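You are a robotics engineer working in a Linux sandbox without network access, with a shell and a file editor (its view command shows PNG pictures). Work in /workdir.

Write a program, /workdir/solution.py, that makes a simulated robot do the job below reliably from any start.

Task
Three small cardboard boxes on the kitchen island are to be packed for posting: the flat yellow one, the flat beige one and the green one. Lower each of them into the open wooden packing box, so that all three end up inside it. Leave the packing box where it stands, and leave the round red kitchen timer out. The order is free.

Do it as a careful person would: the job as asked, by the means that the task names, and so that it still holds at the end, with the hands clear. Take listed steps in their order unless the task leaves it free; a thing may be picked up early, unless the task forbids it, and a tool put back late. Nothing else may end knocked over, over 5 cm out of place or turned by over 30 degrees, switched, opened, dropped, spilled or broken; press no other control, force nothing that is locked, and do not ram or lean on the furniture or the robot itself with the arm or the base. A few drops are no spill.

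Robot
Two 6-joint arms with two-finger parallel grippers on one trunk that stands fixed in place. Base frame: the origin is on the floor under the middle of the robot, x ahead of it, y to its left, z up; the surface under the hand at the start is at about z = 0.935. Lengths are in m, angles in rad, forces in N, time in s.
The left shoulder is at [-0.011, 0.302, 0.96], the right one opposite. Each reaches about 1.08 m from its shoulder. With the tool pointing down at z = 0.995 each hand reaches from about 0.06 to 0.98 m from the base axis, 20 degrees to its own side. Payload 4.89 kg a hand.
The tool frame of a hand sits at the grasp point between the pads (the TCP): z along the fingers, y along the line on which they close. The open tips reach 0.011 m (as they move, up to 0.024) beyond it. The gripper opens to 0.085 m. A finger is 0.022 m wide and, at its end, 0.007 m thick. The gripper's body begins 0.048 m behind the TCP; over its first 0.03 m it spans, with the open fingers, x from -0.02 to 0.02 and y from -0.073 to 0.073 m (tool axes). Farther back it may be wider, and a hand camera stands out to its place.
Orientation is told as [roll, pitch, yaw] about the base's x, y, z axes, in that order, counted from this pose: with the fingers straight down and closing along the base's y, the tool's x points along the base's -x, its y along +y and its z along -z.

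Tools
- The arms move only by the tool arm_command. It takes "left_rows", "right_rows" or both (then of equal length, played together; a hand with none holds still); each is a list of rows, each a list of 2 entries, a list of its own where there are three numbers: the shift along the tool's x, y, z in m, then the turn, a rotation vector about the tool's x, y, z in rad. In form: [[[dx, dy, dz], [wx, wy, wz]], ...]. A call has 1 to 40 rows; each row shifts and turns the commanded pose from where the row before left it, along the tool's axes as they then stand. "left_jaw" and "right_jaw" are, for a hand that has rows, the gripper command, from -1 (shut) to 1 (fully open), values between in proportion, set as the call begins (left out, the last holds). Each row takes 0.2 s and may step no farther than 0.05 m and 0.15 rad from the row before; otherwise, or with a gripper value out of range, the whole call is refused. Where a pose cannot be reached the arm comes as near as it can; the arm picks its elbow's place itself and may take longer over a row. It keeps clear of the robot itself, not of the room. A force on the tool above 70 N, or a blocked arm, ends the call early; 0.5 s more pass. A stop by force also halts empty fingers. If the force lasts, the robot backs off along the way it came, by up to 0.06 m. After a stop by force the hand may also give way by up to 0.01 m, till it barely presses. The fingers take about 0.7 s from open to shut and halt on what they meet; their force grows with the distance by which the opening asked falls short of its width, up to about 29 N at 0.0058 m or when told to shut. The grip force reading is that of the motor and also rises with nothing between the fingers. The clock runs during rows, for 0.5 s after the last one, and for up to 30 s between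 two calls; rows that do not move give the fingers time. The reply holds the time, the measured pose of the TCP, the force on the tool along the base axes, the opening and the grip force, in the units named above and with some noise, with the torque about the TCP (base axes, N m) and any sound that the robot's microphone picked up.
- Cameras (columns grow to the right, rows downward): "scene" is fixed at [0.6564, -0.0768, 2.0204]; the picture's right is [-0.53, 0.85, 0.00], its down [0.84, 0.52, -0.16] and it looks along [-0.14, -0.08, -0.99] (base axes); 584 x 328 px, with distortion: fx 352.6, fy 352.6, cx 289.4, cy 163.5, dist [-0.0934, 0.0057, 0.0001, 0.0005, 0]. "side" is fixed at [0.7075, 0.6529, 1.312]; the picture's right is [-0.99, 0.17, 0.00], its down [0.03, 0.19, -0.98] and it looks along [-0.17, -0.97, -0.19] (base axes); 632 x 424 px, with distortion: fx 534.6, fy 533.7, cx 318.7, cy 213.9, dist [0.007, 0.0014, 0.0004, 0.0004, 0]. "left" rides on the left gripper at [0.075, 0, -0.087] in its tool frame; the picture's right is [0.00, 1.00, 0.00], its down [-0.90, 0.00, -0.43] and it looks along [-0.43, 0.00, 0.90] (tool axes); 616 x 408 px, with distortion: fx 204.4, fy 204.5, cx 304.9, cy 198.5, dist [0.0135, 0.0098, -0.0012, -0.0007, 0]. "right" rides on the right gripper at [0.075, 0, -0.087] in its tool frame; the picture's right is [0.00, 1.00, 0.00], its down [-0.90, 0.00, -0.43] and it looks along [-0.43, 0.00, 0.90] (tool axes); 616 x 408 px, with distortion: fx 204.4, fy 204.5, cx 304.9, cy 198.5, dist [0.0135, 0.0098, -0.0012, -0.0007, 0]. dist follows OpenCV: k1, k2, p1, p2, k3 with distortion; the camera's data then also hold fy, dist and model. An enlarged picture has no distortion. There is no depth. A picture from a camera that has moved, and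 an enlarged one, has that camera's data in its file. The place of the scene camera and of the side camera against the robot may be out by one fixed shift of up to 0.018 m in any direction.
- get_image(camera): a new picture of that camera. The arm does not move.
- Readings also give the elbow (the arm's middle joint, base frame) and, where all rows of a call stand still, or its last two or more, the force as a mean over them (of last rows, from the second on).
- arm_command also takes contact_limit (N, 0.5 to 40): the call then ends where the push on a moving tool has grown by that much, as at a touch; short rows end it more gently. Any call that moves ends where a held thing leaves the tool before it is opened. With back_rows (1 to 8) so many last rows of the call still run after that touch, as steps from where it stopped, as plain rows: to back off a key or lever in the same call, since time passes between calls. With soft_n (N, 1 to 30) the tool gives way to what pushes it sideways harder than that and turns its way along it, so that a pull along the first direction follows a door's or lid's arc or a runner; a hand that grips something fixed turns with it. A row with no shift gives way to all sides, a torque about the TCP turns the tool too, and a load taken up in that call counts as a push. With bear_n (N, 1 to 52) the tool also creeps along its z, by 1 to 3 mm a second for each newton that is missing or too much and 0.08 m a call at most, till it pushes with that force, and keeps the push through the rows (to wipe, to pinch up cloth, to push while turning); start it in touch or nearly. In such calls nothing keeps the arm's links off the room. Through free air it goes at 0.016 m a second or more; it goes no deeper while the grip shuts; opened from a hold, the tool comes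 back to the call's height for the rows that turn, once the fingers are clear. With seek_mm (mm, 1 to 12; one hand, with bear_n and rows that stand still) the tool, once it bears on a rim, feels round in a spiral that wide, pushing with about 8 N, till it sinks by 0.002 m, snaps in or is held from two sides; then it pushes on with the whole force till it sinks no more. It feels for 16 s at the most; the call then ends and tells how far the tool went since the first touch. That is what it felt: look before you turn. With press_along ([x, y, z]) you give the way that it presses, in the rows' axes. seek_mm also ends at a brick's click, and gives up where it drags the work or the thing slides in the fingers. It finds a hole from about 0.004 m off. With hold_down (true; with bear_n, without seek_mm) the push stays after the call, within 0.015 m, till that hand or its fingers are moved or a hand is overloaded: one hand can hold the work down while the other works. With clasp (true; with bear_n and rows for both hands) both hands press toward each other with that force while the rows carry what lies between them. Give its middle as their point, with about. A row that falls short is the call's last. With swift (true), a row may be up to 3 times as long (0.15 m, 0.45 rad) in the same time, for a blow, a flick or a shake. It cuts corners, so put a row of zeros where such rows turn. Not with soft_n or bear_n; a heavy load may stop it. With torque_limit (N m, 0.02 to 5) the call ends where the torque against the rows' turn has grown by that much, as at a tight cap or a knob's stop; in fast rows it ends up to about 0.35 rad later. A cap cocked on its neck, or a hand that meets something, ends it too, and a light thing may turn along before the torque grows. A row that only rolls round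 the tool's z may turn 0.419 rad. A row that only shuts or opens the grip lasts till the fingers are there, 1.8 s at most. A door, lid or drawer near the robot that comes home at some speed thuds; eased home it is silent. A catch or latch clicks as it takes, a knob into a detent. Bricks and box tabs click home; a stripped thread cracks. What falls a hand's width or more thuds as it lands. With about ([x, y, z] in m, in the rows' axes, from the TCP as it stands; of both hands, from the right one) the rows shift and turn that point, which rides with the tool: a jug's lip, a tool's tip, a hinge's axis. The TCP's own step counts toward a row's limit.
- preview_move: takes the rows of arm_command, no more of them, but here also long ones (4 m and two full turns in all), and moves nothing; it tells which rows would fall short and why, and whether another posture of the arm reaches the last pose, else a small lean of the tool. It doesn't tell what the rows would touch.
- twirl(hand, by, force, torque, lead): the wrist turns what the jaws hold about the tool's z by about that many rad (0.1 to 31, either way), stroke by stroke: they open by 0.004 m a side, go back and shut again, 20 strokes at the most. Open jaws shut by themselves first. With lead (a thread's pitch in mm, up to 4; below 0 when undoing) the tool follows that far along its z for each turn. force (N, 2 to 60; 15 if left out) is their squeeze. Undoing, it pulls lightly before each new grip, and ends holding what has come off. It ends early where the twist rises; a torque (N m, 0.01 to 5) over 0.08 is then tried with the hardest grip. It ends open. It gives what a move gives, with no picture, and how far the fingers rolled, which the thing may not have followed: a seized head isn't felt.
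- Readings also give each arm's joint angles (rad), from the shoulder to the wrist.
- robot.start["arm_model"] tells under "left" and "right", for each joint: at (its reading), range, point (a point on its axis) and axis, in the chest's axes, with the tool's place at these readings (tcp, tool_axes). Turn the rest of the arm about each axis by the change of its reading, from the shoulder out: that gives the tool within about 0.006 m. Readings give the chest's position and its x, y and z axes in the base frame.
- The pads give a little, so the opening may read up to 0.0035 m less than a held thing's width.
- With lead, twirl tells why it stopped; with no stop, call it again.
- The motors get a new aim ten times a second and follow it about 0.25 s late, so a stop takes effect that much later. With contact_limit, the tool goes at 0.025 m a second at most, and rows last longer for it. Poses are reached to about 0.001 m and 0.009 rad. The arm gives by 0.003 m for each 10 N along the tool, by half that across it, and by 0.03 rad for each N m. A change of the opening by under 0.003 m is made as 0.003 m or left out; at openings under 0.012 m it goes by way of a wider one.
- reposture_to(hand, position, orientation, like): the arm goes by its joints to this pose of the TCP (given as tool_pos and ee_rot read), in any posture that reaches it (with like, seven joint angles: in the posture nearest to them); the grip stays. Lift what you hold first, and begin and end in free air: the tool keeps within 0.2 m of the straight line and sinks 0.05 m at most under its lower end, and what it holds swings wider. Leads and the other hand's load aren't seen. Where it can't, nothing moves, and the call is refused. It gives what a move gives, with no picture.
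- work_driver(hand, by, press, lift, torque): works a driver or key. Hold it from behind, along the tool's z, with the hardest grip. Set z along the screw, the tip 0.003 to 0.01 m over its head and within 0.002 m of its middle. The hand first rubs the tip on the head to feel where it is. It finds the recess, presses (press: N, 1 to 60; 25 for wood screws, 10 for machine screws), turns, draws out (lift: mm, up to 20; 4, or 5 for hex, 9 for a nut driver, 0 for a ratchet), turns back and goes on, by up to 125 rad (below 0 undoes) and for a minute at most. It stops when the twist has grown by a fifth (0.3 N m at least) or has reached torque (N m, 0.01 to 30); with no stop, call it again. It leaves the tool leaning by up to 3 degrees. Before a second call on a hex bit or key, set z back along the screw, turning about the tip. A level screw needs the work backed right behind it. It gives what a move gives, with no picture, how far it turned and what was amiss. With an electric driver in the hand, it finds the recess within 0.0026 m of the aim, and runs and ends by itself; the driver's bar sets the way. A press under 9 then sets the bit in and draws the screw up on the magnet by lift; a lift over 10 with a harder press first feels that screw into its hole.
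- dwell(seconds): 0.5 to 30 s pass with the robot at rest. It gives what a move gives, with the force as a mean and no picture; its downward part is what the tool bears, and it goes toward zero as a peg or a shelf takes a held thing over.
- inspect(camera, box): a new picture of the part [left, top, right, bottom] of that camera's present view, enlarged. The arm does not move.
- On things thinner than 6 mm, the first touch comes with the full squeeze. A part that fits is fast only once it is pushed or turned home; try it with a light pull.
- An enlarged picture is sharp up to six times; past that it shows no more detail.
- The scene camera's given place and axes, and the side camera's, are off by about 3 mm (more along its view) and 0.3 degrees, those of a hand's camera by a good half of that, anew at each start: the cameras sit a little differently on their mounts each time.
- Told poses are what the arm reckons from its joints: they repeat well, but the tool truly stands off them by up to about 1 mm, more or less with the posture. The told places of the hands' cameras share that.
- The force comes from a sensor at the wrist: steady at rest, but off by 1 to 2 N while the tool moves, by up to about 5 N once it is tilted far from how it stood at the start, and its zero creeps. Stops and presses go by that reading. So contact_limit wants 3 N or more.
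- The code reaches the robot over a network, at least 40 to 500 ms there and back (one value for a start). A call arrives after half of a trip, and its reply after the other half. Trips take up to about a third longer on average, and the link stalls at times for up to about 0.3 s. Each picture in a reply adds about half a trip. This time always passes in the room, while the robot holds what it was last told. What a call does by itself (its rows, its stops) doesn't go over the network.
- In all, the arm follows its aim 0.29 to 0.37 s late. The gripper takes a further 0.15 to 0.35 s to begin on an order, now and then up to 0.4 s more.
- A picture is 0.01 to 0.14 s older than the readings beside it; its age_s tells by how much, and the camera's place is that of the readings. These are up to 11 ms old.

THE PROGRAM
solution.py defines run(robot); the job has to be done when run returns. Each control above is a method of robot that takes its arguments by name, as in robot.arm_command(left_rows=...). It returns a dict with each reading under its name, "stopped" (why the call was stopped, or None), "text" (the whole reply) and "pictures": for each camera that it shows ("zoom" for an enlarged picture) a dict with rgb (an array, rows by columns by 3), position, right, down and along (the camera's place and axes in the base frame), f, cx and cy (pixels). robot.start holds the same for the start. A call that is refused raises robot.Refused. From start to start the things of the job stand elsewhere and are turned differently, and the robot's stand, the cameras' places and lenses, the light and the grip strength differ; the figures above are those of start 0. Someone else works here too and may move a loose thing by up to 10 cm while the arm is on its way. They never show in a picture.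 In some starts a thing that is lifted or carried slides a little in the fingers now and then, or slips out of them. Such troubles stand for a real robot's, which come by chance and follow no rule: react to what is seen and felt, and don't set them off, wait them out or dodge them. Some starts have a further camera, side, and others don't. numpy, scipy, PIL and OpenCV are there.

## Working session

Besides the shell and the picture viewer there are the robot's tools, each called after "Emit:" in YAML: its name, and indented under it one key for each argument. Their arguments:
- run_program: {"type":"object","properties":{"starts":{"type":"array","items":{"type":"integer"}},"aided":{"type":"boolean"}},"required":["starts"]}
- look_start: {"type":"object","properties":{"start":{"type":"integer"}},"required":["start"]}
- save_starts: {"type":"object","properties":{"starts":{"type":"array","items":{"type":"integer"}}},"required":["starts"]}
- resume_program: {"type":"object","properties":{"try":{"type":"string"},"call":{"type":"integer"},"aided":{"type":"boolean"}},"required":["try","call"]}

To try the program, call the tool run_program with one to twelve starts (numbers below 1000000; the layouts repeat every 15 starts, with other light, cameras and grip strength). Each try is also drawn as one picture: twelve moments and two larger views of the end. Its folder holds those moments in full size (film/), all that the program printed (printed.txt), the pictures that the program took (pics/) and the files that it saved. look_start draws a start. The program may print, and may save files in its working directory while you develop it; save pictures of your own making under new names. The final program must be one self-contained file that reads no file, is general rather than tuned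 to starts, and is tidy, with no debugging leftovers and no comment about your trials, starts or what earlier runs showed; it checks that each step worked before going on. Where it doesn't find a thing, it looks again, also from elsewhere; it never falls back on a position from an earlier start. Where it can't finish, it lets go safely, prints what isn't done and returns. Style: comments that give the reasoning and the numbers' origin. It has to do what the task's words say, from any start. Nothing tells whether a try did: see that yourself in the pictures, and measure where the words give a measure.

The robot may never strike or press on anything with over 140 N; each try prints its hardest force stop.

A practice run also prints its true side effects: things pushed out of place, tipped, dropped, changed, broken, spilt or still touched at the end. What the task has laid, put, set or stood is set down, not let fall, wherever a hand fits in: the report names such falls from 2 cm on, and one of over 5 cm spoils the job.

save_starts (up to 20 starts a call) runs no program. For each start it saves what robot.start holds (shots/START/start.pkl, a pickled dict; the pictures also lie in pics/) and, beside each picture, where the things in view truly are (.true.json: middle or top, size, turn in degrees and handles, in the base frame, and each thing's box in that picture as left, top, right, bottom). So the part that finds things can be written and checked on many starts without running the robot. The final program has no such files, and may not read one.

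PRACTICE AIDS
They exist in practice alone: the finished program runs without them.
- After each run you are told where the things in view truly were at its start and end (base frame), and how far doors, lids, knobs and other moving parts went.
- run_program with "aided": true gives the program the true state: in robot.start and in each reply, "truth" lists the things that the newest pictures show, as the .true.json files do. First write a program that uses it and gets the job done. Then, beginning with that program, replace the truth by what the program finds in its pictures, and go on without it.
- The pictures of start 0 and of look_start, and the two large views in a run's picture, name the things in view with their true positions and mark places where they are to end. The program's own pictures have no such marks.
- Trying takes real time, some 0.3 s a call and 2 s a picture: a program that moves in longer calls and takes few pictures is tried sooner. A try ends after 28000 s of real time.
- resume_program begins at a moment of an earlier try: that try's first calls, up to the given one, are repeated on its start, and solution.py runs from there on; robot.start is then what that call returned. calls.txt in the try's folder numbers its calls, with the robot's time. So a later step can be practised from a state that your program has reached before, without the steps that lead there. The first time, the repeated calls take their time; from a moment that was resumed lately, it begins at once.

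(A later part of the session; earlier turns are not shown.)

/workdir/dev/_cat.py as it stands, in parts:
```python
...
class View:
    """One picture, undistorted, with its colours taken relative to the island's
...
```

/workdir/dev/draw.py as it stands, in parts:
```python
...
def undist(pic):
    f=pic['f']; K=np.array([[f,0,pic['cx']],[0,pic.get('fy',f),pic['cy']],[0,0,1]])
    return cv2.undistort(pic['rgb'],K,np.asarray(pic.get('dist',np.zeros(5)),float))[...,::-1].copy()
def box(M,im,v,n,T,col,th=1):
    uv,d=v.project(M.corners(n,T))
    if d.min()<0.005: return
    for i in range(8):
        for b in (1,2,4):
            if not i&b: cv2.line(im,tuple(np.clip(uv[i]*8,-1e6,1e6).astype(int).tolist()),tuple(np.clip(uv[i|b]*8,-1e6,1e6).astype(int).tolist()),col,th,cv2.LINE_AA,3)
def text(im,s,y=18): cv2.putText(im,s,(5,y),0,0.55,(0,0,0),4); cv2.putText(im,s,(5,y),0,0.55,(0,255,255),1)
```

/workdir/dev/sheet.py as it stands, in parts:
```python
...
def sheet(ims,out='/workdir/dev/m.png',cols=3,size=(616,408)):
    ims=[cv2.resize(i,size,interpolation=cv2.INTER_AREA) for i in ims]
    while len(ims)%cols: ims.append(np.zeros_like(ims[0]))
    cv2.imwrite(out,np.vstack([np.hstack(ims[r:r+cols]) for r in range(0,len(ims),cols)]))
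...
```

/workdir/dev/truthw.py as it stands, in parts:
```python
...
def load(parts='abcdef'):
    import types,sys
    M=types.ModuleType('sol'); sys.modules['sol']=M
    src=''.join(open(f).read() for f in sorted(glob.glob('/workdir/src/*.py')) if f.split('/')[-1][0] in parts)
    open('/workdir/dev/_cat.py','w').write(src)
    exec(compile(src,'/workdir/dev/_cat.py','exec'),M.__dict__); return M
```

```bash
cd /workdir && cat src/e_eyes.py src/f_job.py dev/logger.py
```

```text
# ---------------------------------------------------------------------------
# Keeping track of the things.
# ---------------------------------------------------------------------------
# Least colour ratings: to confirm a thing where it was, and to believe it
# elsewhere. Beige and the crate have look-alikes that rate up to 0.7.
CONFIRM = {"crate": 0.70, "yellow": 0.50, "beige": 0.55, "green": 0.45}
BELIEVE = {"crate": 0.85, "yellow": 0.55, "beige": 0.75, "green": 0.50}
THINGS = ("crate", "timer", *CARTONS)       # what may hide or bear another comes first
SCENE_ERROR = 0.03      # the scene camera's 0.018 m shift plus its mounting error


class Eyes:
    def __init__(self, robot, hands, things):
        self.robot, self.hands, self.things = robot, hands, things
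        self.overview = None        # the newest scene view
        self.scene_shift = None     # the scene camera's error, once a hand has measured it

    def view(self, hand):
        picture = self.robot.get_image(camera=hand)["pictures"][hand]
        return View(picture, self.hands.tool(hand), self.hands.width(hand))

    def others(self, name):
        return joined(*[solids_of(n, T) for n, T in self.things.items() if n != name])

    def floors(self, view, name, point):
        """Heights of what a carton seen along this line of sight may rest on."""
        out = [TABLE]
        for n, T in self.things.items():
            floor = TABLE + WALL if n == "crate" else top(n, T)
            if n != name and covers(n, T, view.slide(point, floor + 0.02)):
                out.append(floor)
        return out

    def find(self, view, name, in_sight=0.45):
        """The pose of a thing in this view, be it where it was or not; or None."""
        if name == "timer":
            # Only its red top, 0.055 m over the island, shows; as it is not
            # handled, its middle to within 0.01 m will do.
            spots = patches(view, name, TABLE + 0.055, count=1, floor=0.3)
            return pose(place=(*spots[0][:2], TABLE + SIZE[name][2] / 2)) if spots else None
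        if name == "crate":
            guesses = crate_guesses(view)
        else:
            guesses = [resting_guesses(view, name, point, floor) for point in patches(view, name, TABLE + 0.025)
                       for floor in self.floors(view, name, point)]
        known, others = self.things.get(name), self.others(name)
        if known is not None:
            guesses.append(nudged(name, known, ON_A_LEVEL, np.linspace(-0.01, 0.01, 5)))
        fits = [fit([view], name, guess, ON_A_LEVEL, others) for guess in guesses]
        for found in sorted(fits, key=lambda found: -found.score):
            stayed = known is not None and distance(name, known, found.pose) < SCENE_ERROR
            if (found.colours > (CONFIRM if stayed else BELIEVE)[name] and found.in_sight > in_sight
                    and found.edges > (0.3 if name == "crate" else 0.4) and self.is_possible(name, found.pose)):
                return found.pose
        return None

    def is_possible(self, name, T):
        """A carton neither sticks in the crate's walls nor lies under its floor."""
        if name == "crate" or "crate" not in self.things:
            return True
        return (clearance(solids_of(name, T), solids_of("crate", self.things["crate"])) > -0.008
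                and not (is_over_crate(self.things, T) and foot(name, T) < TABLE + WALL / 2))

    def note(self, name, T):
        """Take a thing's new pose on record. What is in the crate goes with it."""
        if name == "crate" and name in self.things:
            old = self.things[name]
            T = min((T, turned(T, np.pi * EZ, T[:3, 3])), key=lambda new: np.abs(new - old).sum())
            for n in CARTONS:
                if is_packed(self.things, n):
                    self.things[n] = T @ np.linalg.inv(old) @ self.things[n]
        self.things[name] = T

    def survey(self):
        """Look over the island with the scene camera; the hands must be parked."""
        self.overview = View(self.robot.get_image(camera="scene")["pictures"]["scene"])
        if self.scene_shift is not None:
            self.overview.place += self.scene_shift
        for name in THINGS:
            T = self.find(self.overview, name)
            # The hand cameras see better into the crate, and their measure of a
            # thing that has stayed is the better one.
            if T is None or name in CARTONS and is_over_crate(self.things, T):
                continue
            if name not in self.things or np.linalg.norm((T - self.things[name])[:3, 3]) > SCENE_ERROR:
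                self.note(name, T)

    def look(self, view, target, carried=None):
        """Update the target, the crate, and whatever may be in the hand's way, from
        a hand camera's view. Returns whether the target is seen."""
        before, seen = dict(self.things), []
        for name in sorted(THINGS, key=lambda n: (n != "crate", n != target)):
            if name in (target, "crate"):
                T = self.find(view, name)
            elif name == carried or is_packed(self.things, name):
                continue
            else:
                # Far off or half hidden, a bystander is measured badly and matters little.
                T = self.find(view, name, in_sight=0.85)
                if T is not None and name in before and np.linalg.norm((T[:3, 3] - view.place)[:2]) > 0.2:
                    continue
            if T is not None:
                self.note(name, T)
                seen.append(name)
        shifts = [(self.things[n] - before[n])[:3, 3] * (1, 1, 0) for n in seen if n in before and n != "timer"]
        shifts = [shift for shift in shifts if np.linalg.norm(shift) < SCENE_ERROR]
        if self.scene_shift is None and shifts:
            self.scene_shift = np.median(shifts, 0)
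            self.overview.place += self.scene_shift
            self.things.update({n: shifted(T, self.scene_shift) for n, T in before.items() if n not in seen})
        return target in seen

    def in_hand(self, view, hand, name, held):
        """The pose of a held carton in the tool frame, given what it last was.
        Between flat pads it can only slide along them and pitch."""
        tool, (x, y, z), still = self.hands.tool(hand), self.hands.tool(hand)[:3, :3].T, np.zeros(3)
        freedoms = np.array([np.r_[x, still], np.r_[z, still], np.r_[still, y], np.r_[y, still]])
        guesses = nudged(name, tool @ held, freedoms[:3], np.linspace(-0.01, 0.01, 5))
        found = fit([view], name, guesses, freedoms, self.others(name), anchor=tool @ held)
        if found.edges > 0.4 and found.colours > CONFIRM[name]:
            held = squared(np.linalg.inv(tool) @ found.pose)
        self.things[name] = tool @ held
        return held

    def is_bare(self, xy):
        """Whether the scene camera shows plain wood for 0.07 m round a spot: a
        carton's half diagonal (0.052 m) and a margin to the island's edge."""
        ring = np.linspace(0, 2 * np.pi, 24, endpoint=False)
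        points = np.r_[xy, TABLE] + 0.07 * np.stack([np.cos(ring), np.sin(ring), 0 * ring], 1)
        return sample(self.overview.colour["wood"], self.overview.project(points)[0]).mean() > 0.9


# ---------------------------------------------------------------------------
# The job.
# ---------------------------------------------------------------------------
TRIES = 12              # per carton
SQUEEZE = 0.004         # jaws set this far under a carton's width hold it with 5 to 17 N;
#                         shut fully they press with 29 N, which crushes the flat ones
EARLY = 0.018           # a touch this high over the floor is not the floor
LOOKOUTS = [(x, y, 1.30) for x in (0.55, 0.82) for y in (0.22, -0.22)]  # their views cover AREA


class Job:
    def __init__(self, robot):
        self.robot, self.hands, self.things = robot, Hands(robot), {}
        self.eyes = Eyes(robot, self.hands, self.things)
        self.planner = Planner(self.hands, self.things)
        self.grasp = None           # the grasp in force while a carton is in the hand

    def look(self, hand, name):
        return self.eyes.look(self.eyes.view(hand), name)

    def search(self, name):
        """Look for a thing whose place is unknown: with the scene camera, then
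        with a hand camera into the crate and from the lookouts."""
        self.hands.park()
        self.eyes.survey()
        crate = [(*self.things["crate"][:2, 3], CRUISE)] if "crate" in self.things else []
        for place in crate + LOOKOUTS:
            if name in self.things:
                return
            hand = "left" if place[1] > 0 else "right"
            self.hands.park(but=hand)
            self.hands.travel(hand, self.hands.above(hand, pose(DOWN, place)))
            self.look(hand, name)
        if name not in self.things:
            raise Setback(f"the {name} box is nowhere to be seen")

    def plan(self, name):
        """A grasp, and a spot for a set-down on the way if one is needed."""
        direct = self.planner.direct(name)
        if direct:
            return direct[1], None
        staged = self.planner.staging(name, self.eyes.is_bare)
        if not staged:
            raise Setback("there is no way to get hold of it")
        return staged[0], staged[1].rest[:2, 3]

    def approach(self, name):
        """Bring a hand to just over a grasp. It looks from cruising height and
        from close by, and plans anew each time, so it follows a moved carton."""
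        for _ in range(8):
            grasp, spot = self.plan(name)
            hand, high = grasp.hand, self.hands.above(grasp.hand, grasp.way[0])
            if self.hands.is_at(hand, grasp.way[2], 0.010):
                return grasp, spot
            if self.hands.is_at(hand, high, 0.04) and abs(self.hands.width(hand) - grasp.opening) < 0.004:
                self.hands.move(hand, [high, *grasp.way[:3]], contact_limit=BUMP)
            else:
                self.hands.park(but=hand)
                self.hands.travel(hand, high, grasp.opening)
            if not self.look(hand, name):
                raise Setback("it is not where it was")
        raise Setback("its place keeps changing")

    def pick(self, grasp):
        """Grip the carton and lift it. Returns its pose in the tool frame."""
        hand = grasp.hand
        self.hands.move(hand, grasp.way[2:], contact_limit=TOUCH)
        self.hands.jaws(hand, grasp.width - SQUEEZE)
        if self.hands.squeeze(hand) < 3.5:
            self.hands.jaws(hand, grasp.width - SQUEEZE - 0.003)    # the jaws' least step
        if not self.hands.is_holding(hand) or abs(self.hands.width(hand) - grasp.width) > 0.006:
            self.hands.jaws(hand, grasp.opening)
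            raise Setback("the jaws did not close on its sides")
        self.grasp = grasp
        self.hands.move(hand, grasp.way[-2::-1], step=0.02)
        self.check_hold()
        return self.eyes.in_hand(self.eyes.view(hand), hand, grasp.name, grasp.held)

    def check_hold(self):
        if not self.hands.is_holding(self.grasp.hand):
            raise Setback("it slipped out of the fingers")

    def hover(self, held, spot):
        """Carry the carton to over its place, and look at it and at the crate
        from there till the plan holds. Returns its in-hand pose and the plan."""
        grasp, hand = self.grasp, self.grasp.hand
        for looks in range(5):
            placing = (self.planner.packing(grasp, held, self.hands.tool(hand)) if spot is None
                       else next(self.planner.stagings(grasp, held, spot), None))
            if not placing:
                raise Setback("there is no way to set it down as it is held")
            if looks and self.hands.is_at(hand, placing.way[0], 0.025):
                return held, placing
            self.hands.move(hand, self.planner.carriage(grasp, held, placing.way[0]))
            self.check_hold()
            view = self.eyes.view(hand)
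            held = self.eyes.in_hand(view, hand, grasp.name, held)
            if not self.eyes.look(view, "crate", grasp.name) and spot is None:
                raise Setback("the packing box is not where it was")
        raise Setback("the packing box keeps moving")

    def put(self, held, spot):
        """Lower the carton till it is felt to rest, let go, and see where it lies."""
        grasp, hand, name = self.grasp, self.grasp.hand, self.grasp.name
        for last in (False, False, True):
            held, placing = self.hover(held, spot)
            self.hands.move(hand, placing.way[:1])
            beyond = shifted(placing.way[-1], -0.03 * EZ)       # a carton's thickness and more
            touched = self.hands.follow(hand, [*placing.way[1:], beyond], contact_limit=TOUCH)
            self.check_hold()
            self.things[name] = self.hands.tool(hand) @ held
            early = self.hands.tool(hand)[2, 3] - placing.way[-1][2, 3]
            if touched and (early < EARLY or last and is_packed(self.things, name)):
                break
        else:
            raise Setback("it does not come to rest where it should")
        self.hands.jaws(hand, grasp.width + LET_GO_ROOM)
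        self.grasp = None
        self.things[name] = placing.rest
        out = [T for T in placing.way[::-1] if T[2, 3] > self.hands.tool(hand)[2, 3]]
        self.hands.move(hand, [*out, self.hands.above(hand, placing.way[0])])
        if not self.look(hand, name):
            raise Setback("it does not show where it was set down")

    def let_go(self):
        """Set a carton that is still held back where it was taken from, or, if
        the way there is barred, straight down."""
        grasp, hand = self.grasp, self.grasp.hand
        if self.hands.is_holding(hand):
            barred = self.hands.follow(hand, self.planner.carriage(grasp, grasp.held, grasp.way[0]))
            way = [self.hands.tool(hand)] if barred else list(grasp.way)
            if self.hands.is_holding(hand):
                down = shifted(way[-1], EZ * (TABLE - way[-1][2, 3]))
                self.hands.follow(hand, [*way, down], contact_limit=TOUCH)
        self.hands.jaws(hand, grasp.width + LET_GO_ROOM)
        self.grasp = None

    def recover(self, name):
        """After a setback: empty the hand, lift it clear, and look from there."""
        if self.grasp:
            self.let_go()
        self.things.pop(name, None)
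        for hand in HANDS:
            if not self.hands.is_parked(hand):
                self.hands.rise(hand)
                self.look(hand, name)

    def pack(self, name):
        for needed in ("crate", name):
            if needed not in self.things:
                self.search(needed)
        if not is_packed(self.things, name):
            grasp, spot = self.approach(name)
            self.put(self.pick(grasp), spot)

    def unpacked(self):
        """The cartons still to pack. Those that lie flat go first: one that
        stands in the crate would bar the hand from its floor."""
        return sorted((n for n in CARTONS if not is_packed(self.things, n)),
                      key=lambda n: not lies_flat(n, self.things[n]) if n in self.things else n == "green")

    def run(self):
        tries, troubled = dict.fromkeys(CARTONS, 0), None
        surveyed = False
        for _ in range(len(CARTONS) * TRIES + 6):
            name = next((n for n in self.unpacked() if tries[n] < TRIES), None)
            try:
                if troubled:
                    self.recover(troubled)
                    troubled = None
                elif name and self.eyes.overview:
                    tries[name] += 1
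                    surveyed = False
                    self.pack(name)
                elif surveyed:
                    break
                else:
                    self.hands.park()
                    self.eyes.survey()
                    surveyed = True
            except (Setback, self.robot.Refused) as why:
                print(f"{name} box: {why}")
                troubled = troubled or name
        return self.unpacked()


def run(robot):
    left = Job(robot).run()
    print(f"Not done: {', '.join(left)} not seen inside the packing box." if left
          else "All three boxes are inside the packing box.")


# ---- development wrapper: logs pictures, prints a trace, can let a carton fall on purpose
import pickle, time
LOG=[]; _run=run
FAULTS=globals().get('FAULTS',{})
class Spy:
    def __init__(s,r): s.r=r; s.start=r.start; s.Refused=r.Refused; s.now=r.start; s.truth=r.start.get('truth')
    def get_image(s,camera):
        rep=s.r.get_image(camera=camera); hand=camera if camera in HANDS else None
        tool=pose(Rotation.from_euler("xyz",s.now[hand+"_ee_rot"]).as_matrix()@DOWN,s.now[hand+"_tool_pos"]) if hand else None
        LOG.append(dict(tag='',cam=camera,pic=rep['pictures'][camera],truth=rep.get('truth'),tool=tool,width=s.now[hand+'_width'] if hand else None,t=s.now['t']))
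        return rep
    def arm_command(s,**kw):
        s.now=s.r.arm_command(**kw)
        last=s.now['text'].split('\n')[-1]
        if 'heard' in s.now['text']: print('   ',s.now['t'],[l for l in s.now['text'].split('\n') if 'heard' in l])
        return s.now
def brief(T): 
    k,up=up_axis(T); a=[i for i in range(3) if i!=k][0]
    return '(%.3f %.3f %.3f) yaw %.0f up %d tilt %.0f'%(*T[:3,3],np.degrees(np.arctan2(T[1,a],T[0,a])),k,np.degrees(np.arccos(min(1,up[2]))))
def spy(cls,name,after):
    f=getattr(cls,name)
    def g(self,*a,**k):
        out=f(self,*a,**k); after(self,out,*a,**k); return out
    setattr(cls,name,g)
def _looked(self,out,view,target,carried=None):
    LOG[-1].update(tag='look '+target,belief=dict(self.things),seen=out,carried=carried)
    if not out or VERBOSE: print('    look',len(LOG)-1,target,brief(self.things[target]) if out else 'NOT SEEN')
def _surveyed(self,out):
    LOG[-1].update(tag='survey',belief=dict(self.things))
    if len(LOG)==1 and len(self.things)<5: print('    survey',list(self.things))
def _held(self,out,view,hand,name,held):
    LOG[-1].update(tag='held '+name,belief=dict(self.things))
    d=(out-held)[:3,3]
    if abs(d).max()>0.0045 or distance(name,out,held)>0.007: print('    in hand',len(LOG)-1,name,(d*1000).round(),'%.0f'%(distance(name,out,held)*1000))
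def _put(self,out,held,spot):
    print('  put',self.hands.now['t'],'spot' if spot is not None else '',[n[0]+str((np.linalg.inv(self.things['crate'])@self.things[n])[:3,3].round(3)*1000) for n in CARTONS if is_packed(self.things,n)][-1:])
VERBOSE=globals().get('VERBOSE',False)
spy(Eyes,'look',_looked); spy(Eyes,'survey',_surveyed); spy(Eyes,'in_hand',_held)
if VERBOSE: spy(Job,'put',_put)
def run(robot):
    LOG.clear(); s=Spy(robot); t0=time.process_time()
    try: _run(s)
    finally:
        print('t',s.now['t'],'pics',len(LOG),'cpu %.0f'%(time.process_time()-t0)); pickle.dump(LOG,open('log.pkl','wb'))
```

Emit:
run_program:
  starts: [102,103,104,105,106,107,108,109]

```text
start 102: the program ran to its end; ended at 568 s after 213 calls; force stops 0; side effects: none; picture: runs/011_start102/film.png
truly, at the start (base frame, m): seed box middle [0.555, -0.174, 0.946], turned -124.0 degrees; comb box middle [0.635, 0.094, 0.985], turned -63.0 degrees; seed box middle [0.791, -0.257, 0.946], turned -86.0 degrees; stock cube box middle [0.425, 0.157, 0.971], turned 87.0 degrees
truly, at the end (base frame, m): seed box middle [0.633, 0.093, 0.956], turned -62.0 degrees; comb box middle [0.635, 0.094, 0.985], turned -63.0 degrees; seed box middle [0.634, 0.089, 0.978], turned -63.0 degrees; stock cube box middle [0.416, 0.156, 0.971], turned 91.0 degrees
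truly, parts that move: dial turns from 0 (shut) to 355 (open) degrees: 0 at the start, 0 to 0 on the way, 0 at the end; island upper left drawer slides from 0 (shut) to 440 (open) mm: 0 at the start, 0 to 0 on the way, 0 at the end
    look 4 crate NOT SEEN
yellow box: the packing box is not where it was
    in hand 13 beige [-3.  0.  5.] 6
green box: there is no way to set it down as it is held
green box: there is no way to set it down as it is held
green box: there is no way to set it down as it is held
green box: there is no way to set it down as it is held
green box: there is no way to set it down as it is held
green box: there is no way to set it down as it is held
green box: there is no way to set it down as it is held
green box: there is no way to set it down as it is held
green box: there is no way to set it down as it is held
green box: there is no way to set it down as it is held
green box: there is no way to set it down as it is held
green box: there is no way to set it down as it is held
Not done: green not seen inside the packing box.
t 567.9 pics 68 cpu 159

start 103: the program ran to its end; ended at 195 s after 74 calls; force stops 0; side effects: none; picture: runs/011_start103/film.png
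truly, at the start (base frame, m): seed box middle [0.535, -0.133, 0.946], turned -13.0 degrees; comb box middle [0.773, -0.022, 0.985], turned 94.0 degrees; seed box middle [0.65, -0.274, 0.946], turned -160.0 degrees; stock cube box middle [0.561, 0.347, 0.971], turned -114.0 degrees
truly, at the end (base frame, m): seed box middle [0.771, -0.021, 0.956], turned -86.0 degrees; comb box middle [0.773, -0.022, 0.985], turned 94.0 degrees; seed box middle [0.771, -0.02, 0.978], turned -86.0 degrees; stock cube box middle [0.768, 0.032, 0.981], turned -176.0 degrees
truly, parts that move: dial turns from 0 (shut) to 355 (open) degrees: 0 at the start, 0 to 0 on the way, 0 at the end; island upper left drawer slides from 0 (shut) to 440 (open) mm: 0 at the start, 0 to 0 on the way, 0 at the end; island upper right drawer slides from 0 (shut) to 440 (open) mm: 0 at the start, 0 to 0 on the way, 0 at the end
beige box: stopped in row 6 (right hand): the held thing left the tool; the commanded pose is now the measured one
    in hand 12 beige [-2.  0.  5.] 5
    in hand 17 green [-4.  0.  2.] 7
    145.4 ['heard: thud']
green box: stopped in row 24 (left hand): the held thing left the tool; the commanded pose is now the measured one
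All three boxes are inside the packing box.
t 194.1 pics 25 cpu 40

start 104: the program ran to its end; ended at 223 s after 85 calls; force stops 0; side effects: none; picture: runs/011_start104/film.png
truly, at the start (base frame, m): seed box middle [0.634, -0.031, 0.946], turned 151.0 degrees; comb box middle [0.508, 0.175, 0.985], turned -166.0 degrees; seed box middle [0.654, -0.149, 0.946], turned 135.0 degrees; stock cube box middle [0.743, 0.133, 0.971], turned -30.0 degrees
truly, at the end (base frame, m): seed box middle [0.51, 0.174, 0.956], turned -165.0 degrees; comb box middle [0.508, 0.175, 0.985], turned -166.0 degrees; seed box middle [0.506, 0.173, 0.978], turned -165.0 degrees; stock cube box middle [0.559, 0.187, 0.981], turned -76.0 degrees
truly, parts that move: dial turns from 0 (shut) to 355 (open) degrees: 0 at the start, 0 to 0 on the way, 0 at the end; island upper left drawer slides from 0 (shut) to 440 (open) mm: 0 at the start, 0 to 0 on the way, 0 at the end
yellow box: stopped in row 7 (right hand): the held thing left the tool; the commanded pose is now the measured one
yellow box: there is no way to get hold of it
yellow box: there is no way to get hold of it
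    look 9 yellow NOT SEEN
yellow box: stopped in row 7 (right hand): the held thing left the tool; the commanded pose is now the measured one
All three boxes are inside the packing box.
t 222.6 pics 30 cpu 63

start 105: the program ran to its end; ended at 227 s after 83 calls; force stops 0; side effects: none; picture: runs/011_start105/film.png
truly, at the start (base frame, m): seed box middle [0.59, -0.257, 0.946], turned -122.0 degrees; comb box middle [0.876, -0.198, 0.985], turned 0.0 degrees; seed box middle [0.687, -0.435, 0.946], turned -72.0 degrees; stock cube box middle [0.52, -0.025, 0.971], turned -134.0 degrees
truly, at the end (base frame, m): seed box middle [0.876, -0.196, 0.956], turned -180.0 degrees; comb box middle [0.876, -0.198, 0.985], turned 0.0 degrees; seed box middle [0.875, -0.198, 0.978], turned 0.0 degrees; stock cube box middle [0.877, -0.199, 1.001], turned -90.0 degrees
truly, parts that move: dial turns from 0 (shut) to 355 (open) degrees: 0 at the start, 0 to 0 on the way, 0 at the end; island upper left drawer slides from 0 (shut) to 440 (open) mm: 0 at the start, 0 to 0 on the way, 0 at the end; island upper right drawer slides from 0 (shut) to 440 (open) mm: 0 at the start, 0 to 0 on the way, 0 at the end
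yellow box: stopped in row 6 (right hand): the held thing left the tool; the commanded pose is now the measured one
    96.7 ['heard: thud']
beige box: stopped in row 5 (right hand): the held thing left the tool; the commanded pose is now the measured one
    164.1 ['heard: thud']
green box: stopped in row 5 (right hand): the held thing left the tool; the commanded pose is now the measured one
All three boxes are inside the packing box.
t 226.7 pics 28 cpu 75

start 106: the program ran to its end; ended at 154 s after 51 calls; force stops 0; side effects: none; picture: runs/011_start106/film.png
truly, at the start (base frame, m): seed box middle [0.666, -0.064, 0.946], turned 154.0 degrees; comb box middle [0.549, 0.127, 0.985], turned -39.0 degrees; seed box middle [0.847, -0.252, 0.946], turned -35.0 degrees; stock cube box middle [0.498, 0.416, 0.971], turned -123.0 degrees
truly, at the end (base frame, m): seed box middle [0.547, 0.127, 0.956], turned 140.0 degrees; comb box middle [0.549, 0.127, 0.985], turned -39.0 degrees; seed box middle [0.547, 0.127, 0.978], turned -39.0 degrees; stock cube box middle [0.51, 0.158, 0.981], turned -129.0 degrees
truly, parts that move: dial turns from 0 (shut) to 355 (open) degrees: 0 at the start, 0 to 0 on the way, 0 at the end; island upper left drawer slides from 0 (shut) to 440 (open) mm: 0 at the start, 0 to 0 on the way, 0 at the end
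All three boxes are inside the packing box.
t 152.9 pics 17 cpu 25

start 107: the program ran to its end; ended at 221 s after 75 calls; force stops 0; side effects: none; picture: runs/011_start107/film.png
truly, at the start (base frame, m): seed box middle [0.405, -0.134, 0.946], turned 67.0 degrees; comb box middle [0.456, 0.001, 0.985], turned -171.0 degrees; seed box middle [0.6, -0.337, 0.946], turned -128.0 degrees; stock cube box middle [0.46, 0.394, 0.971], turned -140.0 degrees; dial middle [0.695, 0.25, 0.983], turned to 0.0 degrees (shut 0.0, open 355.0); kitchen timer middle [0.695, 0.25, 0.952], turned -90.0 degrees
truly, at the end (base frame, m): seed box middle [0.453, 0.001, 0.956], turned 9.0 degrees; comb box middle [0.456, 0.001, 0.985], turned -171.0 degrees; seed box middle [0.449, 0.002, 0.978], turned -172.0 degrees; stock cube box middle [0.507, 0.009, 0.981], turned -81.0 degrees; pastry board middle [0.625, -0.735, 0.949], turned -90.0 degrees
truly, parts that move: dial turns from 0 (shut) to 355 (open) degrees: 0 at the start, 0 to 0 on the way, 0 at the end; island upper left drawer slides from 0 (shut) to 440 (open) mm: 0 at the start, 0 to 0 on the way, 0 at the end; island upper right drawer slides from 0 (shut) to 440 (open) mm: 0 at the start, 0 to 0 on the way, 0 at the end
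yellow box: there is no way to set it down as it is held
green box: stopped in row 7 (left hand): the held thing left the tool; the commanded pose is now the measured one
All three boxes are inside the packing box.
t 220.8 pics 25 cpu 77

start 108: the program ran to its end; ended at 186 s after 76 calls; force stops 0; side effects: none; picture: runs/011_start108/film.png
truly, at the start (base frame, m): seed box middle [0.659, -0.128, 0.946], turned 72.0 degrees; comb box middle [0.609, 0.064, 0.985], turned 88.0 degrees; seed box middle [0.983, -0.4, 0.946], turned 178.0 degrees; stock cube box middle [0.552, 0.264, 0.971], turned -66.0 degrees
truly, at the end (base frame, m): seed box middle [0.607, 0.065, 0.956], turned 88.0 degrees; comb box middle [0.609, 0.064, 0.985], turned 88.0 degrees; seed box middle [0.608, 0.065, 0.978], turned -92.0 degrees; stock cube box middle [0.61, 0.117, 0.981], turned -2.0 degrees
truly, parts that move: dial turns from 0 (shut) to 355 (open) degrees: 0 at the start, 0 to 0 on the way, 0 at the end; island upper left drawer slides from 0 (shut) to 440 (open) mm: 0 at the start, 0 to 0 on the way, 0 at the end
beige box: stopped in row 7 (right hand): the held thing left the tool; the commanded pose is now the measured one
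    look 12 crate NOT SEEN
All three boxes are inside the packing box.
t 185.9 pics 25 cpu 38

start 109: the program ran to its end; ended at 139 s after 51 calls; force stops 0; side effects: none; picture: runs/011_start109/film.png
truly, at the start (base frame, m): seed box middle [0.696, -0.175, 0.946], turned 35.0 degrees; comb box middle [0.721, 0.106, 0.985], turned 143.0 degrees; seed box middle [1.018, -0.343, 0.946], turned 117.0 degrees; stock cube box middle [0.854, 0.383, 0.971], turned 11.0 degrees
truly, at the end (base frame, m): seed box middle [0.718, 0.109, 0.956], turned -37.0 degrees; comb box middle [0.721, 0.106, 0.985], turned 143.0 degrees; seed box middle [0.715, 0.11, 0.978], turned 143.0 degrees; stock cube box middle [0.763, 0.075, 0.981], turned 53.0 degrees
truly, parts that move: island upper left drawer slides from 0 (shut) to 440 (open) mm: 0 at the start, 0 to 0 on the way, 0 at the end; dial turns from 0 (shut) to 355 (open) degrees: 0 at the start, 0 to 0 on the way, 0 at the end
    in hand 8 beige [-2.  0.  3.] 10
All three boxes are inside the packing box.
t 138.5 pics 17 cpu 36
```

```bash
cd /workdir && cat dev/draw.py dev/sheet.py dev/truthw.py dev/tplan.py dev/data.py; ls runs/011_start102; head -30 runs/011_start102/calls.txt | cut -c1-200
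```

```text
from data import *
import cv2
from sheet import sheet
def undist(pic):
    f=pic['f']; K=np.array([[f,0,pic['cx']],[0,pic.get('fy',f),pic['cy']],[0,0,1]])
    return cv2.undistort(pic['rgb'],K,np.asarray(pic.get('dist',np.zeros(5)),float))[...,::-1].copy()
def box(M,im,v,n,T,col,th=1):
    uv,d=v.project(M.corners(n,T))
    if d.min()<0.005: return
    for i in range(8):
        for b in (1,2,4):
            if not i&b: cv2.line(im,tuple(np.clip(uv[i]*8,-1e6,1e6).astype(int).tolist()),tuple(np.clip(uv[i|b]*8,-1e6,1e6).astype(int).tolist()),col,th,cv2.LINE_AA,3)
def text(im,s,y=18): cv2.putText(im,s,(5,y),0,0.55,(0,0,0),4); cv2.putText(im,s,(5,y),0,0.55,(0,255,255),1)
import sys,pickle,numpy as np,cv2
def sheet(ims,out='/workdir/dev/m.png',cols=3,size=(616,408)):
    ims=[cv2.resize(i,size,interpolation=cv2.INTER_AREA) for i in ims]
    while len(ims)%cols: ims.append(np.zeros_like(ims[0]))
    cv2.imwrite(out,np.vstack([np.hstack(ims[r:r+cols]) for r in range(0,len(ims),cols)]))
if __name__=='__main__':
    ims=[]
    for a in sys.argv[1:]:
        run,idx=a.split(':'); L=pickle.load(open(f'/workdir/runs/{run}/log.pkl','rb'))
        for i in idx.split(','):
            e=L[int(i)]; im=e['pic']['rgb'][...,::-1].copy(); cv2.putText(im,f"{run} {i} {e['tag']}",(5,18),0,0.55,(0,255,255),2); ims.append(im)
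    sheet(ims)
import json,glob,pickle,numpy as np
def truth_things(things,M):
    out={}; seeds=[]
    for t in things:
        if 'size' not in t: continue
        T=M.pose(M.turn([0,0,np.radians(t['yaw'])]),t['centre'])
        if t['name']=='comb box': out['crate']=T
        elif t['name']=='stock cube box': out['green']=T
        elif t['name']=='seed box':
            if not any(np.allclose(T,s) for s in seeds): seeds.append(T)
        elif t['name']=='kitchen timer': T[2,3]=0.935+0.031; out['timer']=T
    seeds.sort(key=lambda T:T[0,3])
    for n,T in zip(('yellow','beige'),seeds): out[n]=T
    return out
def start_truth(i,M):
    th=[]
    for f in glob.glob(f'/workdir/shots/{i}/pics/*.true.json'): th+=json.load(open(f))['things']
    return truth_things(th,M)
def load(parts='abcdef'):
    import types,sys
    M=types.ModuleType('sol'); sys.modules['sol']=M
    src=''.join(open(f).read() for f in sorted(glob.glob('/workdir/src/*.py')) if f.split('/')[-1][0] in parts)
    open('/workdir/dev/_cat.py','w').write(src)
    exec(compile(src,'/workdir/dev/_cat.py','exec'),M.__dict__); return M
import sys,time; sys.path.insert(0,'/workdir/dev')
from truthw import *
M=load()
class Fake:
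    def __init__(s,start): s.start=start
def hands_for(i):
    s=pickle.load(open(f'/workdir/shots/{i}/start.pkl','rb')); H=M.Hands(Fake(s)); H.now=dict(s)
    for h in M.HANDS: H.now[h+'_tool_pos']=M.PARK[h]; H.now[h+'_ee_rot']=[0,0,0]
    return H
def lean(T): return round(np.degrees(np.arccos(min(1,-T[2,2]))))
if __name__=='__main__':
  for i in range(15):
    H=hands_for(i); th=start_truth(i,M); P=M.Planner(H,th)
    for n in M.CARTONS:
        t0=time.time(); d=P.direct(n)
        if d:
            c,g,p=d; print(i,n,g.hand,'cost %.2f %.2f'%(g.cost,p.cost),'lean',lean(g.way[-1]),lean(p.way[0]),lean(p.way[-1]),(np.linalg.inv(th['crate'])@p.rest)[:3,3].round(3),'%.1fs'%(time.time()-t0)); th[n]=p.rest
        else:
            print(i,n,'NO DIRECT',[(h,[(round(g.cost,2),lean(g.way[-1]),g.square) for g in P.grasps(n,h,most=1)]) for h in M.HANDS],'%.1fs'%(time.time()-t0))
            th.pop(n)
import sys,glob,pickle,itertools,numpy as np
sys.path.insert(0,'/workdir/dev')
from truthw import *
def tpose(M,n,t):
    R=M.turn([0,0,np.radians(t['yaw'])]); h=t['foot_top_z'][1]-t['foot_top_z'][0]
    if n in M.CARTONS and 45<t['tilt']<135:
        k=int(np.argmin(abs(M.SIZE[n][:2]-h))); R=R@M.turn(np.pi/2*(M.EX if k==1 else M.EY))
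    T=M.pose(R,t['centre'])
    if n=='timer': T[2,3]=0.966
    return T
def entries(M,runs):
    """log entries with .things (true poses, carried over), .tilt, .shown"""
    for run in runs:
        i=int(run.split('start')[-1]); th=start_truth(i%15,M); tilt={}
        for k,e in enumerate(pickle.load(open(f'{run}/log.pkl','rb'))):
            if not e.get('truth'): continue
            seeds=[t for t in e['truth'] if t['name']=='seed box']
            best=min(itertools.permutations(('yellow','beige'),len(seeds)),key=lambda p:sum(min(0.1,np.linalg.norm(th[n][:3,3]-t['centre'])) for n,t in zip(p,seeds)))
            if len(seeds)==1 and e['tag'].startswith('held') and e['tag'][5:] in('yellow','beige'): best=(e['tag'][5:],)
            items=dict(zip(best,seeds))
            for t in e['truth']:
                n={'comb box':'crate','stock cube box':'green','kitchen timer':'timer'}.get(t['name'])
                if n: items[n]=t
            for n,t in items.items(): th[n]=tpose(M,n,t); tilt[n]=abs((t['tilt']+45)%90-45)
            yield dict(e,things=dict(th),tilt=dict(tilt),shown=set(items),run=run.split('/')[-1],k=k)
RUNS=sorted(glob.glob('/workdir/runs/00[89]_start*'))
calls.txt
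film
film.png
log.pkl
pics
printed.txt
solution.py
1 3.4 s arm_command
2 6.4 s arm_command
3 6.6 s get_image
4 11.4 s arm_command
5 11.6 s get_image
6 19.1 s arm_command
7 19.3 s get_image
8 23.0 s arm_command
9 25.5 s arm_command
10 27.7 s arm_command
11 27.9 s get_image
12 31.4 s arm_command
13 31.6 s get_image
14 36.4 s arm_command
15 41.7 s arm_command
16 43.5 s arm_command
17 45.2 s arm_command
18 45.4 s get_image
19 48.4 s arm_command
20 48.6 s get_image
21 55.5 s arm_command
22 55.7 s get_image
23 59.6 s arm_command
24 62.3 s arm_command
25 64.6 s arm_command
26 64.8 s get_image
27 68.5 s arm_command
28 68.7 s get_image
29 71.2 s arm_command
30 76.9 s arm_command
```

```bash
cd /workdir && cat > dev/show.py <<'E'
# show.py run idx,idx ... : draws the beliefs on logged pictures
import sys; sys.path.insert(0,'/workdir/dev')
from draw import *
M=load()
COL={'crate':(255,255,255),'yellow':(0,255,255),'beige':(255,0,255),'green':(0,0,255),'timer':(255,0,0)}
def logof(run): return pickle.load(open(glob.glob(f'/workdir/runs/{run}*/log.pkl')[0],'rb'))
def viewof(e): return M.View(e['pic'],e['tool'],e['width'])
if __name__=='__main__':
    ims=[]
    for a in sys.argv[1:]:
        run,idx=a.split(':'); L=logof(run)
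        for i in idx.split(','):
            e=L[int(i)]; im=undist(e['pic']); v=viewof(e)
            for n,T in e.get('belief',{}).items(): box(M,im,v,n,T,COL[n])
            text(im,f"{run} {i} {e['tag']}"); ims.append(im)
    sheet(ims,cols=min(3,len(ims)) if len(ims)!=4 else 2)
E
python3 dev/show.py 011_start102:3,4,5,19 011_start108:12 011_start104:9; python3 - <<'E'
import pickle
L=pickle.load(open('/workdir/runs/011_start102/log.pkl','rb'))
print([(i,e['tag']) for i,e in enumerate(L[:26])])
E
```

```text
[(0, 'survey'), (1, 'look yellow'), (2, 'look yellow'), (3, 'held yellow'), (4, 'look crate'), (5, 'look yellow'), (6, 'look yellow'), (7, 'look yellow'), (8, 'held yellow'), (9, 'look crate'), (10, 'look yellow'), (11, 'look beige'), (12, 'look beige'), (13, 'held beige'), (14, 'look crate'), (15, 'look beige'), (16, 'look green'), (17, 'look green'), (18, 'held green'), (19, 'look green'), (20, 'look green'), (21, 'look green'), (22, 'held green'), (23, 'look crate'), (24, 'look green'), (25, 'look green')]
```

View /workdir/dev/m.png

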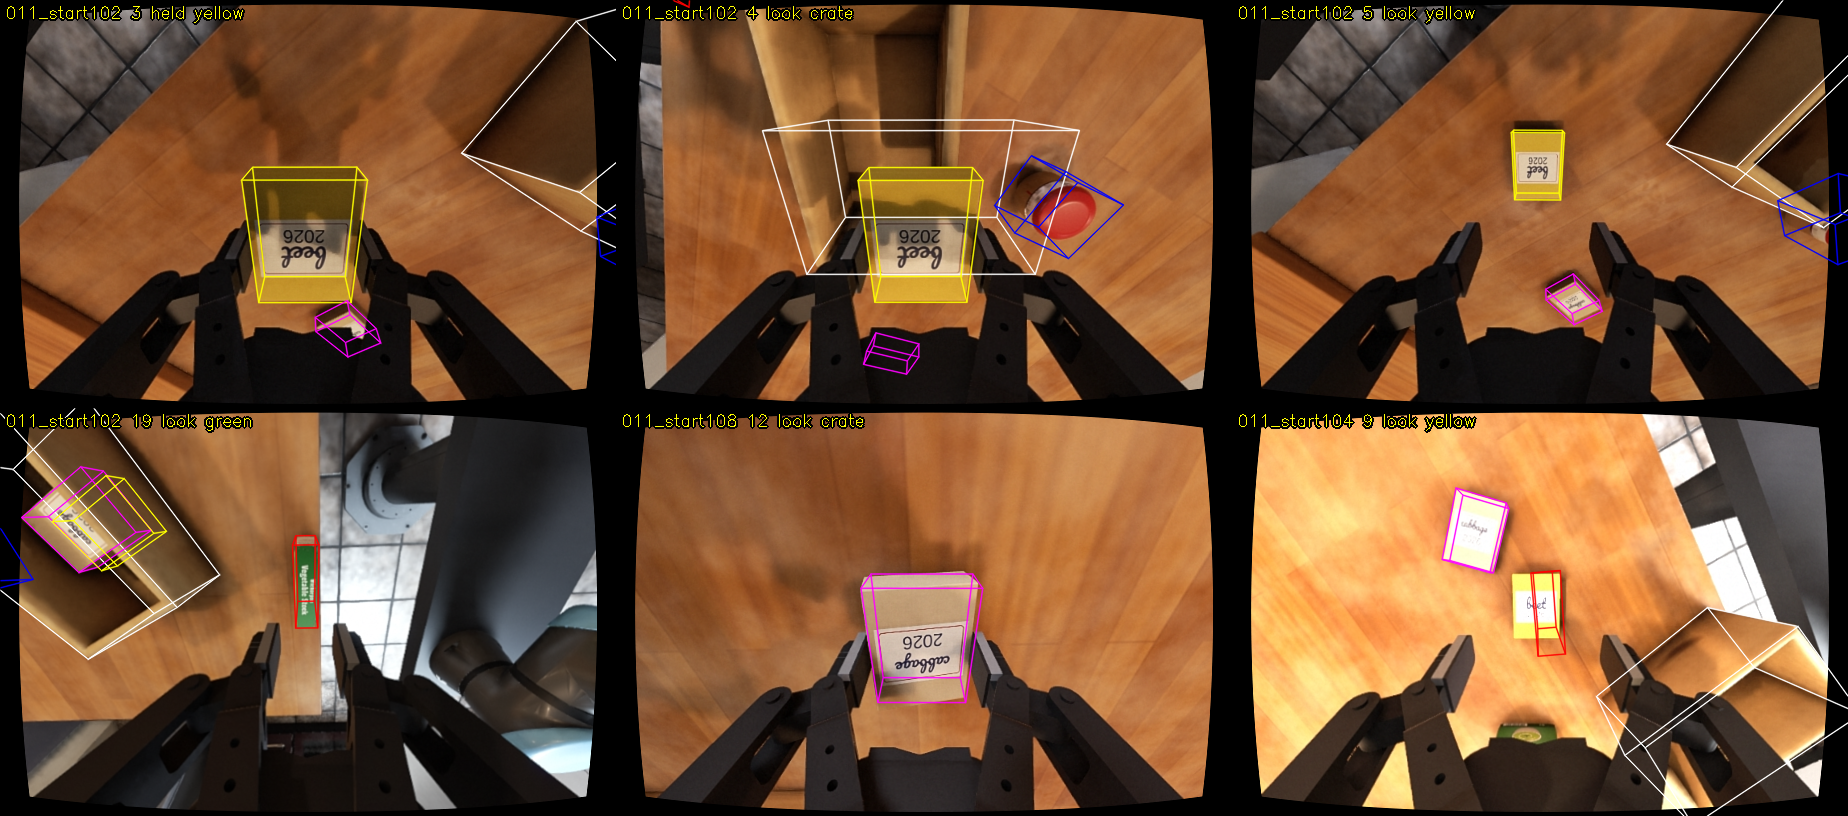

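```bash
cd /workdir && python3 dev/show.py 011_start102:0,1,2,14,15,16 011_start104:3,4,5,6,7,8
```

```text
(no output)
```

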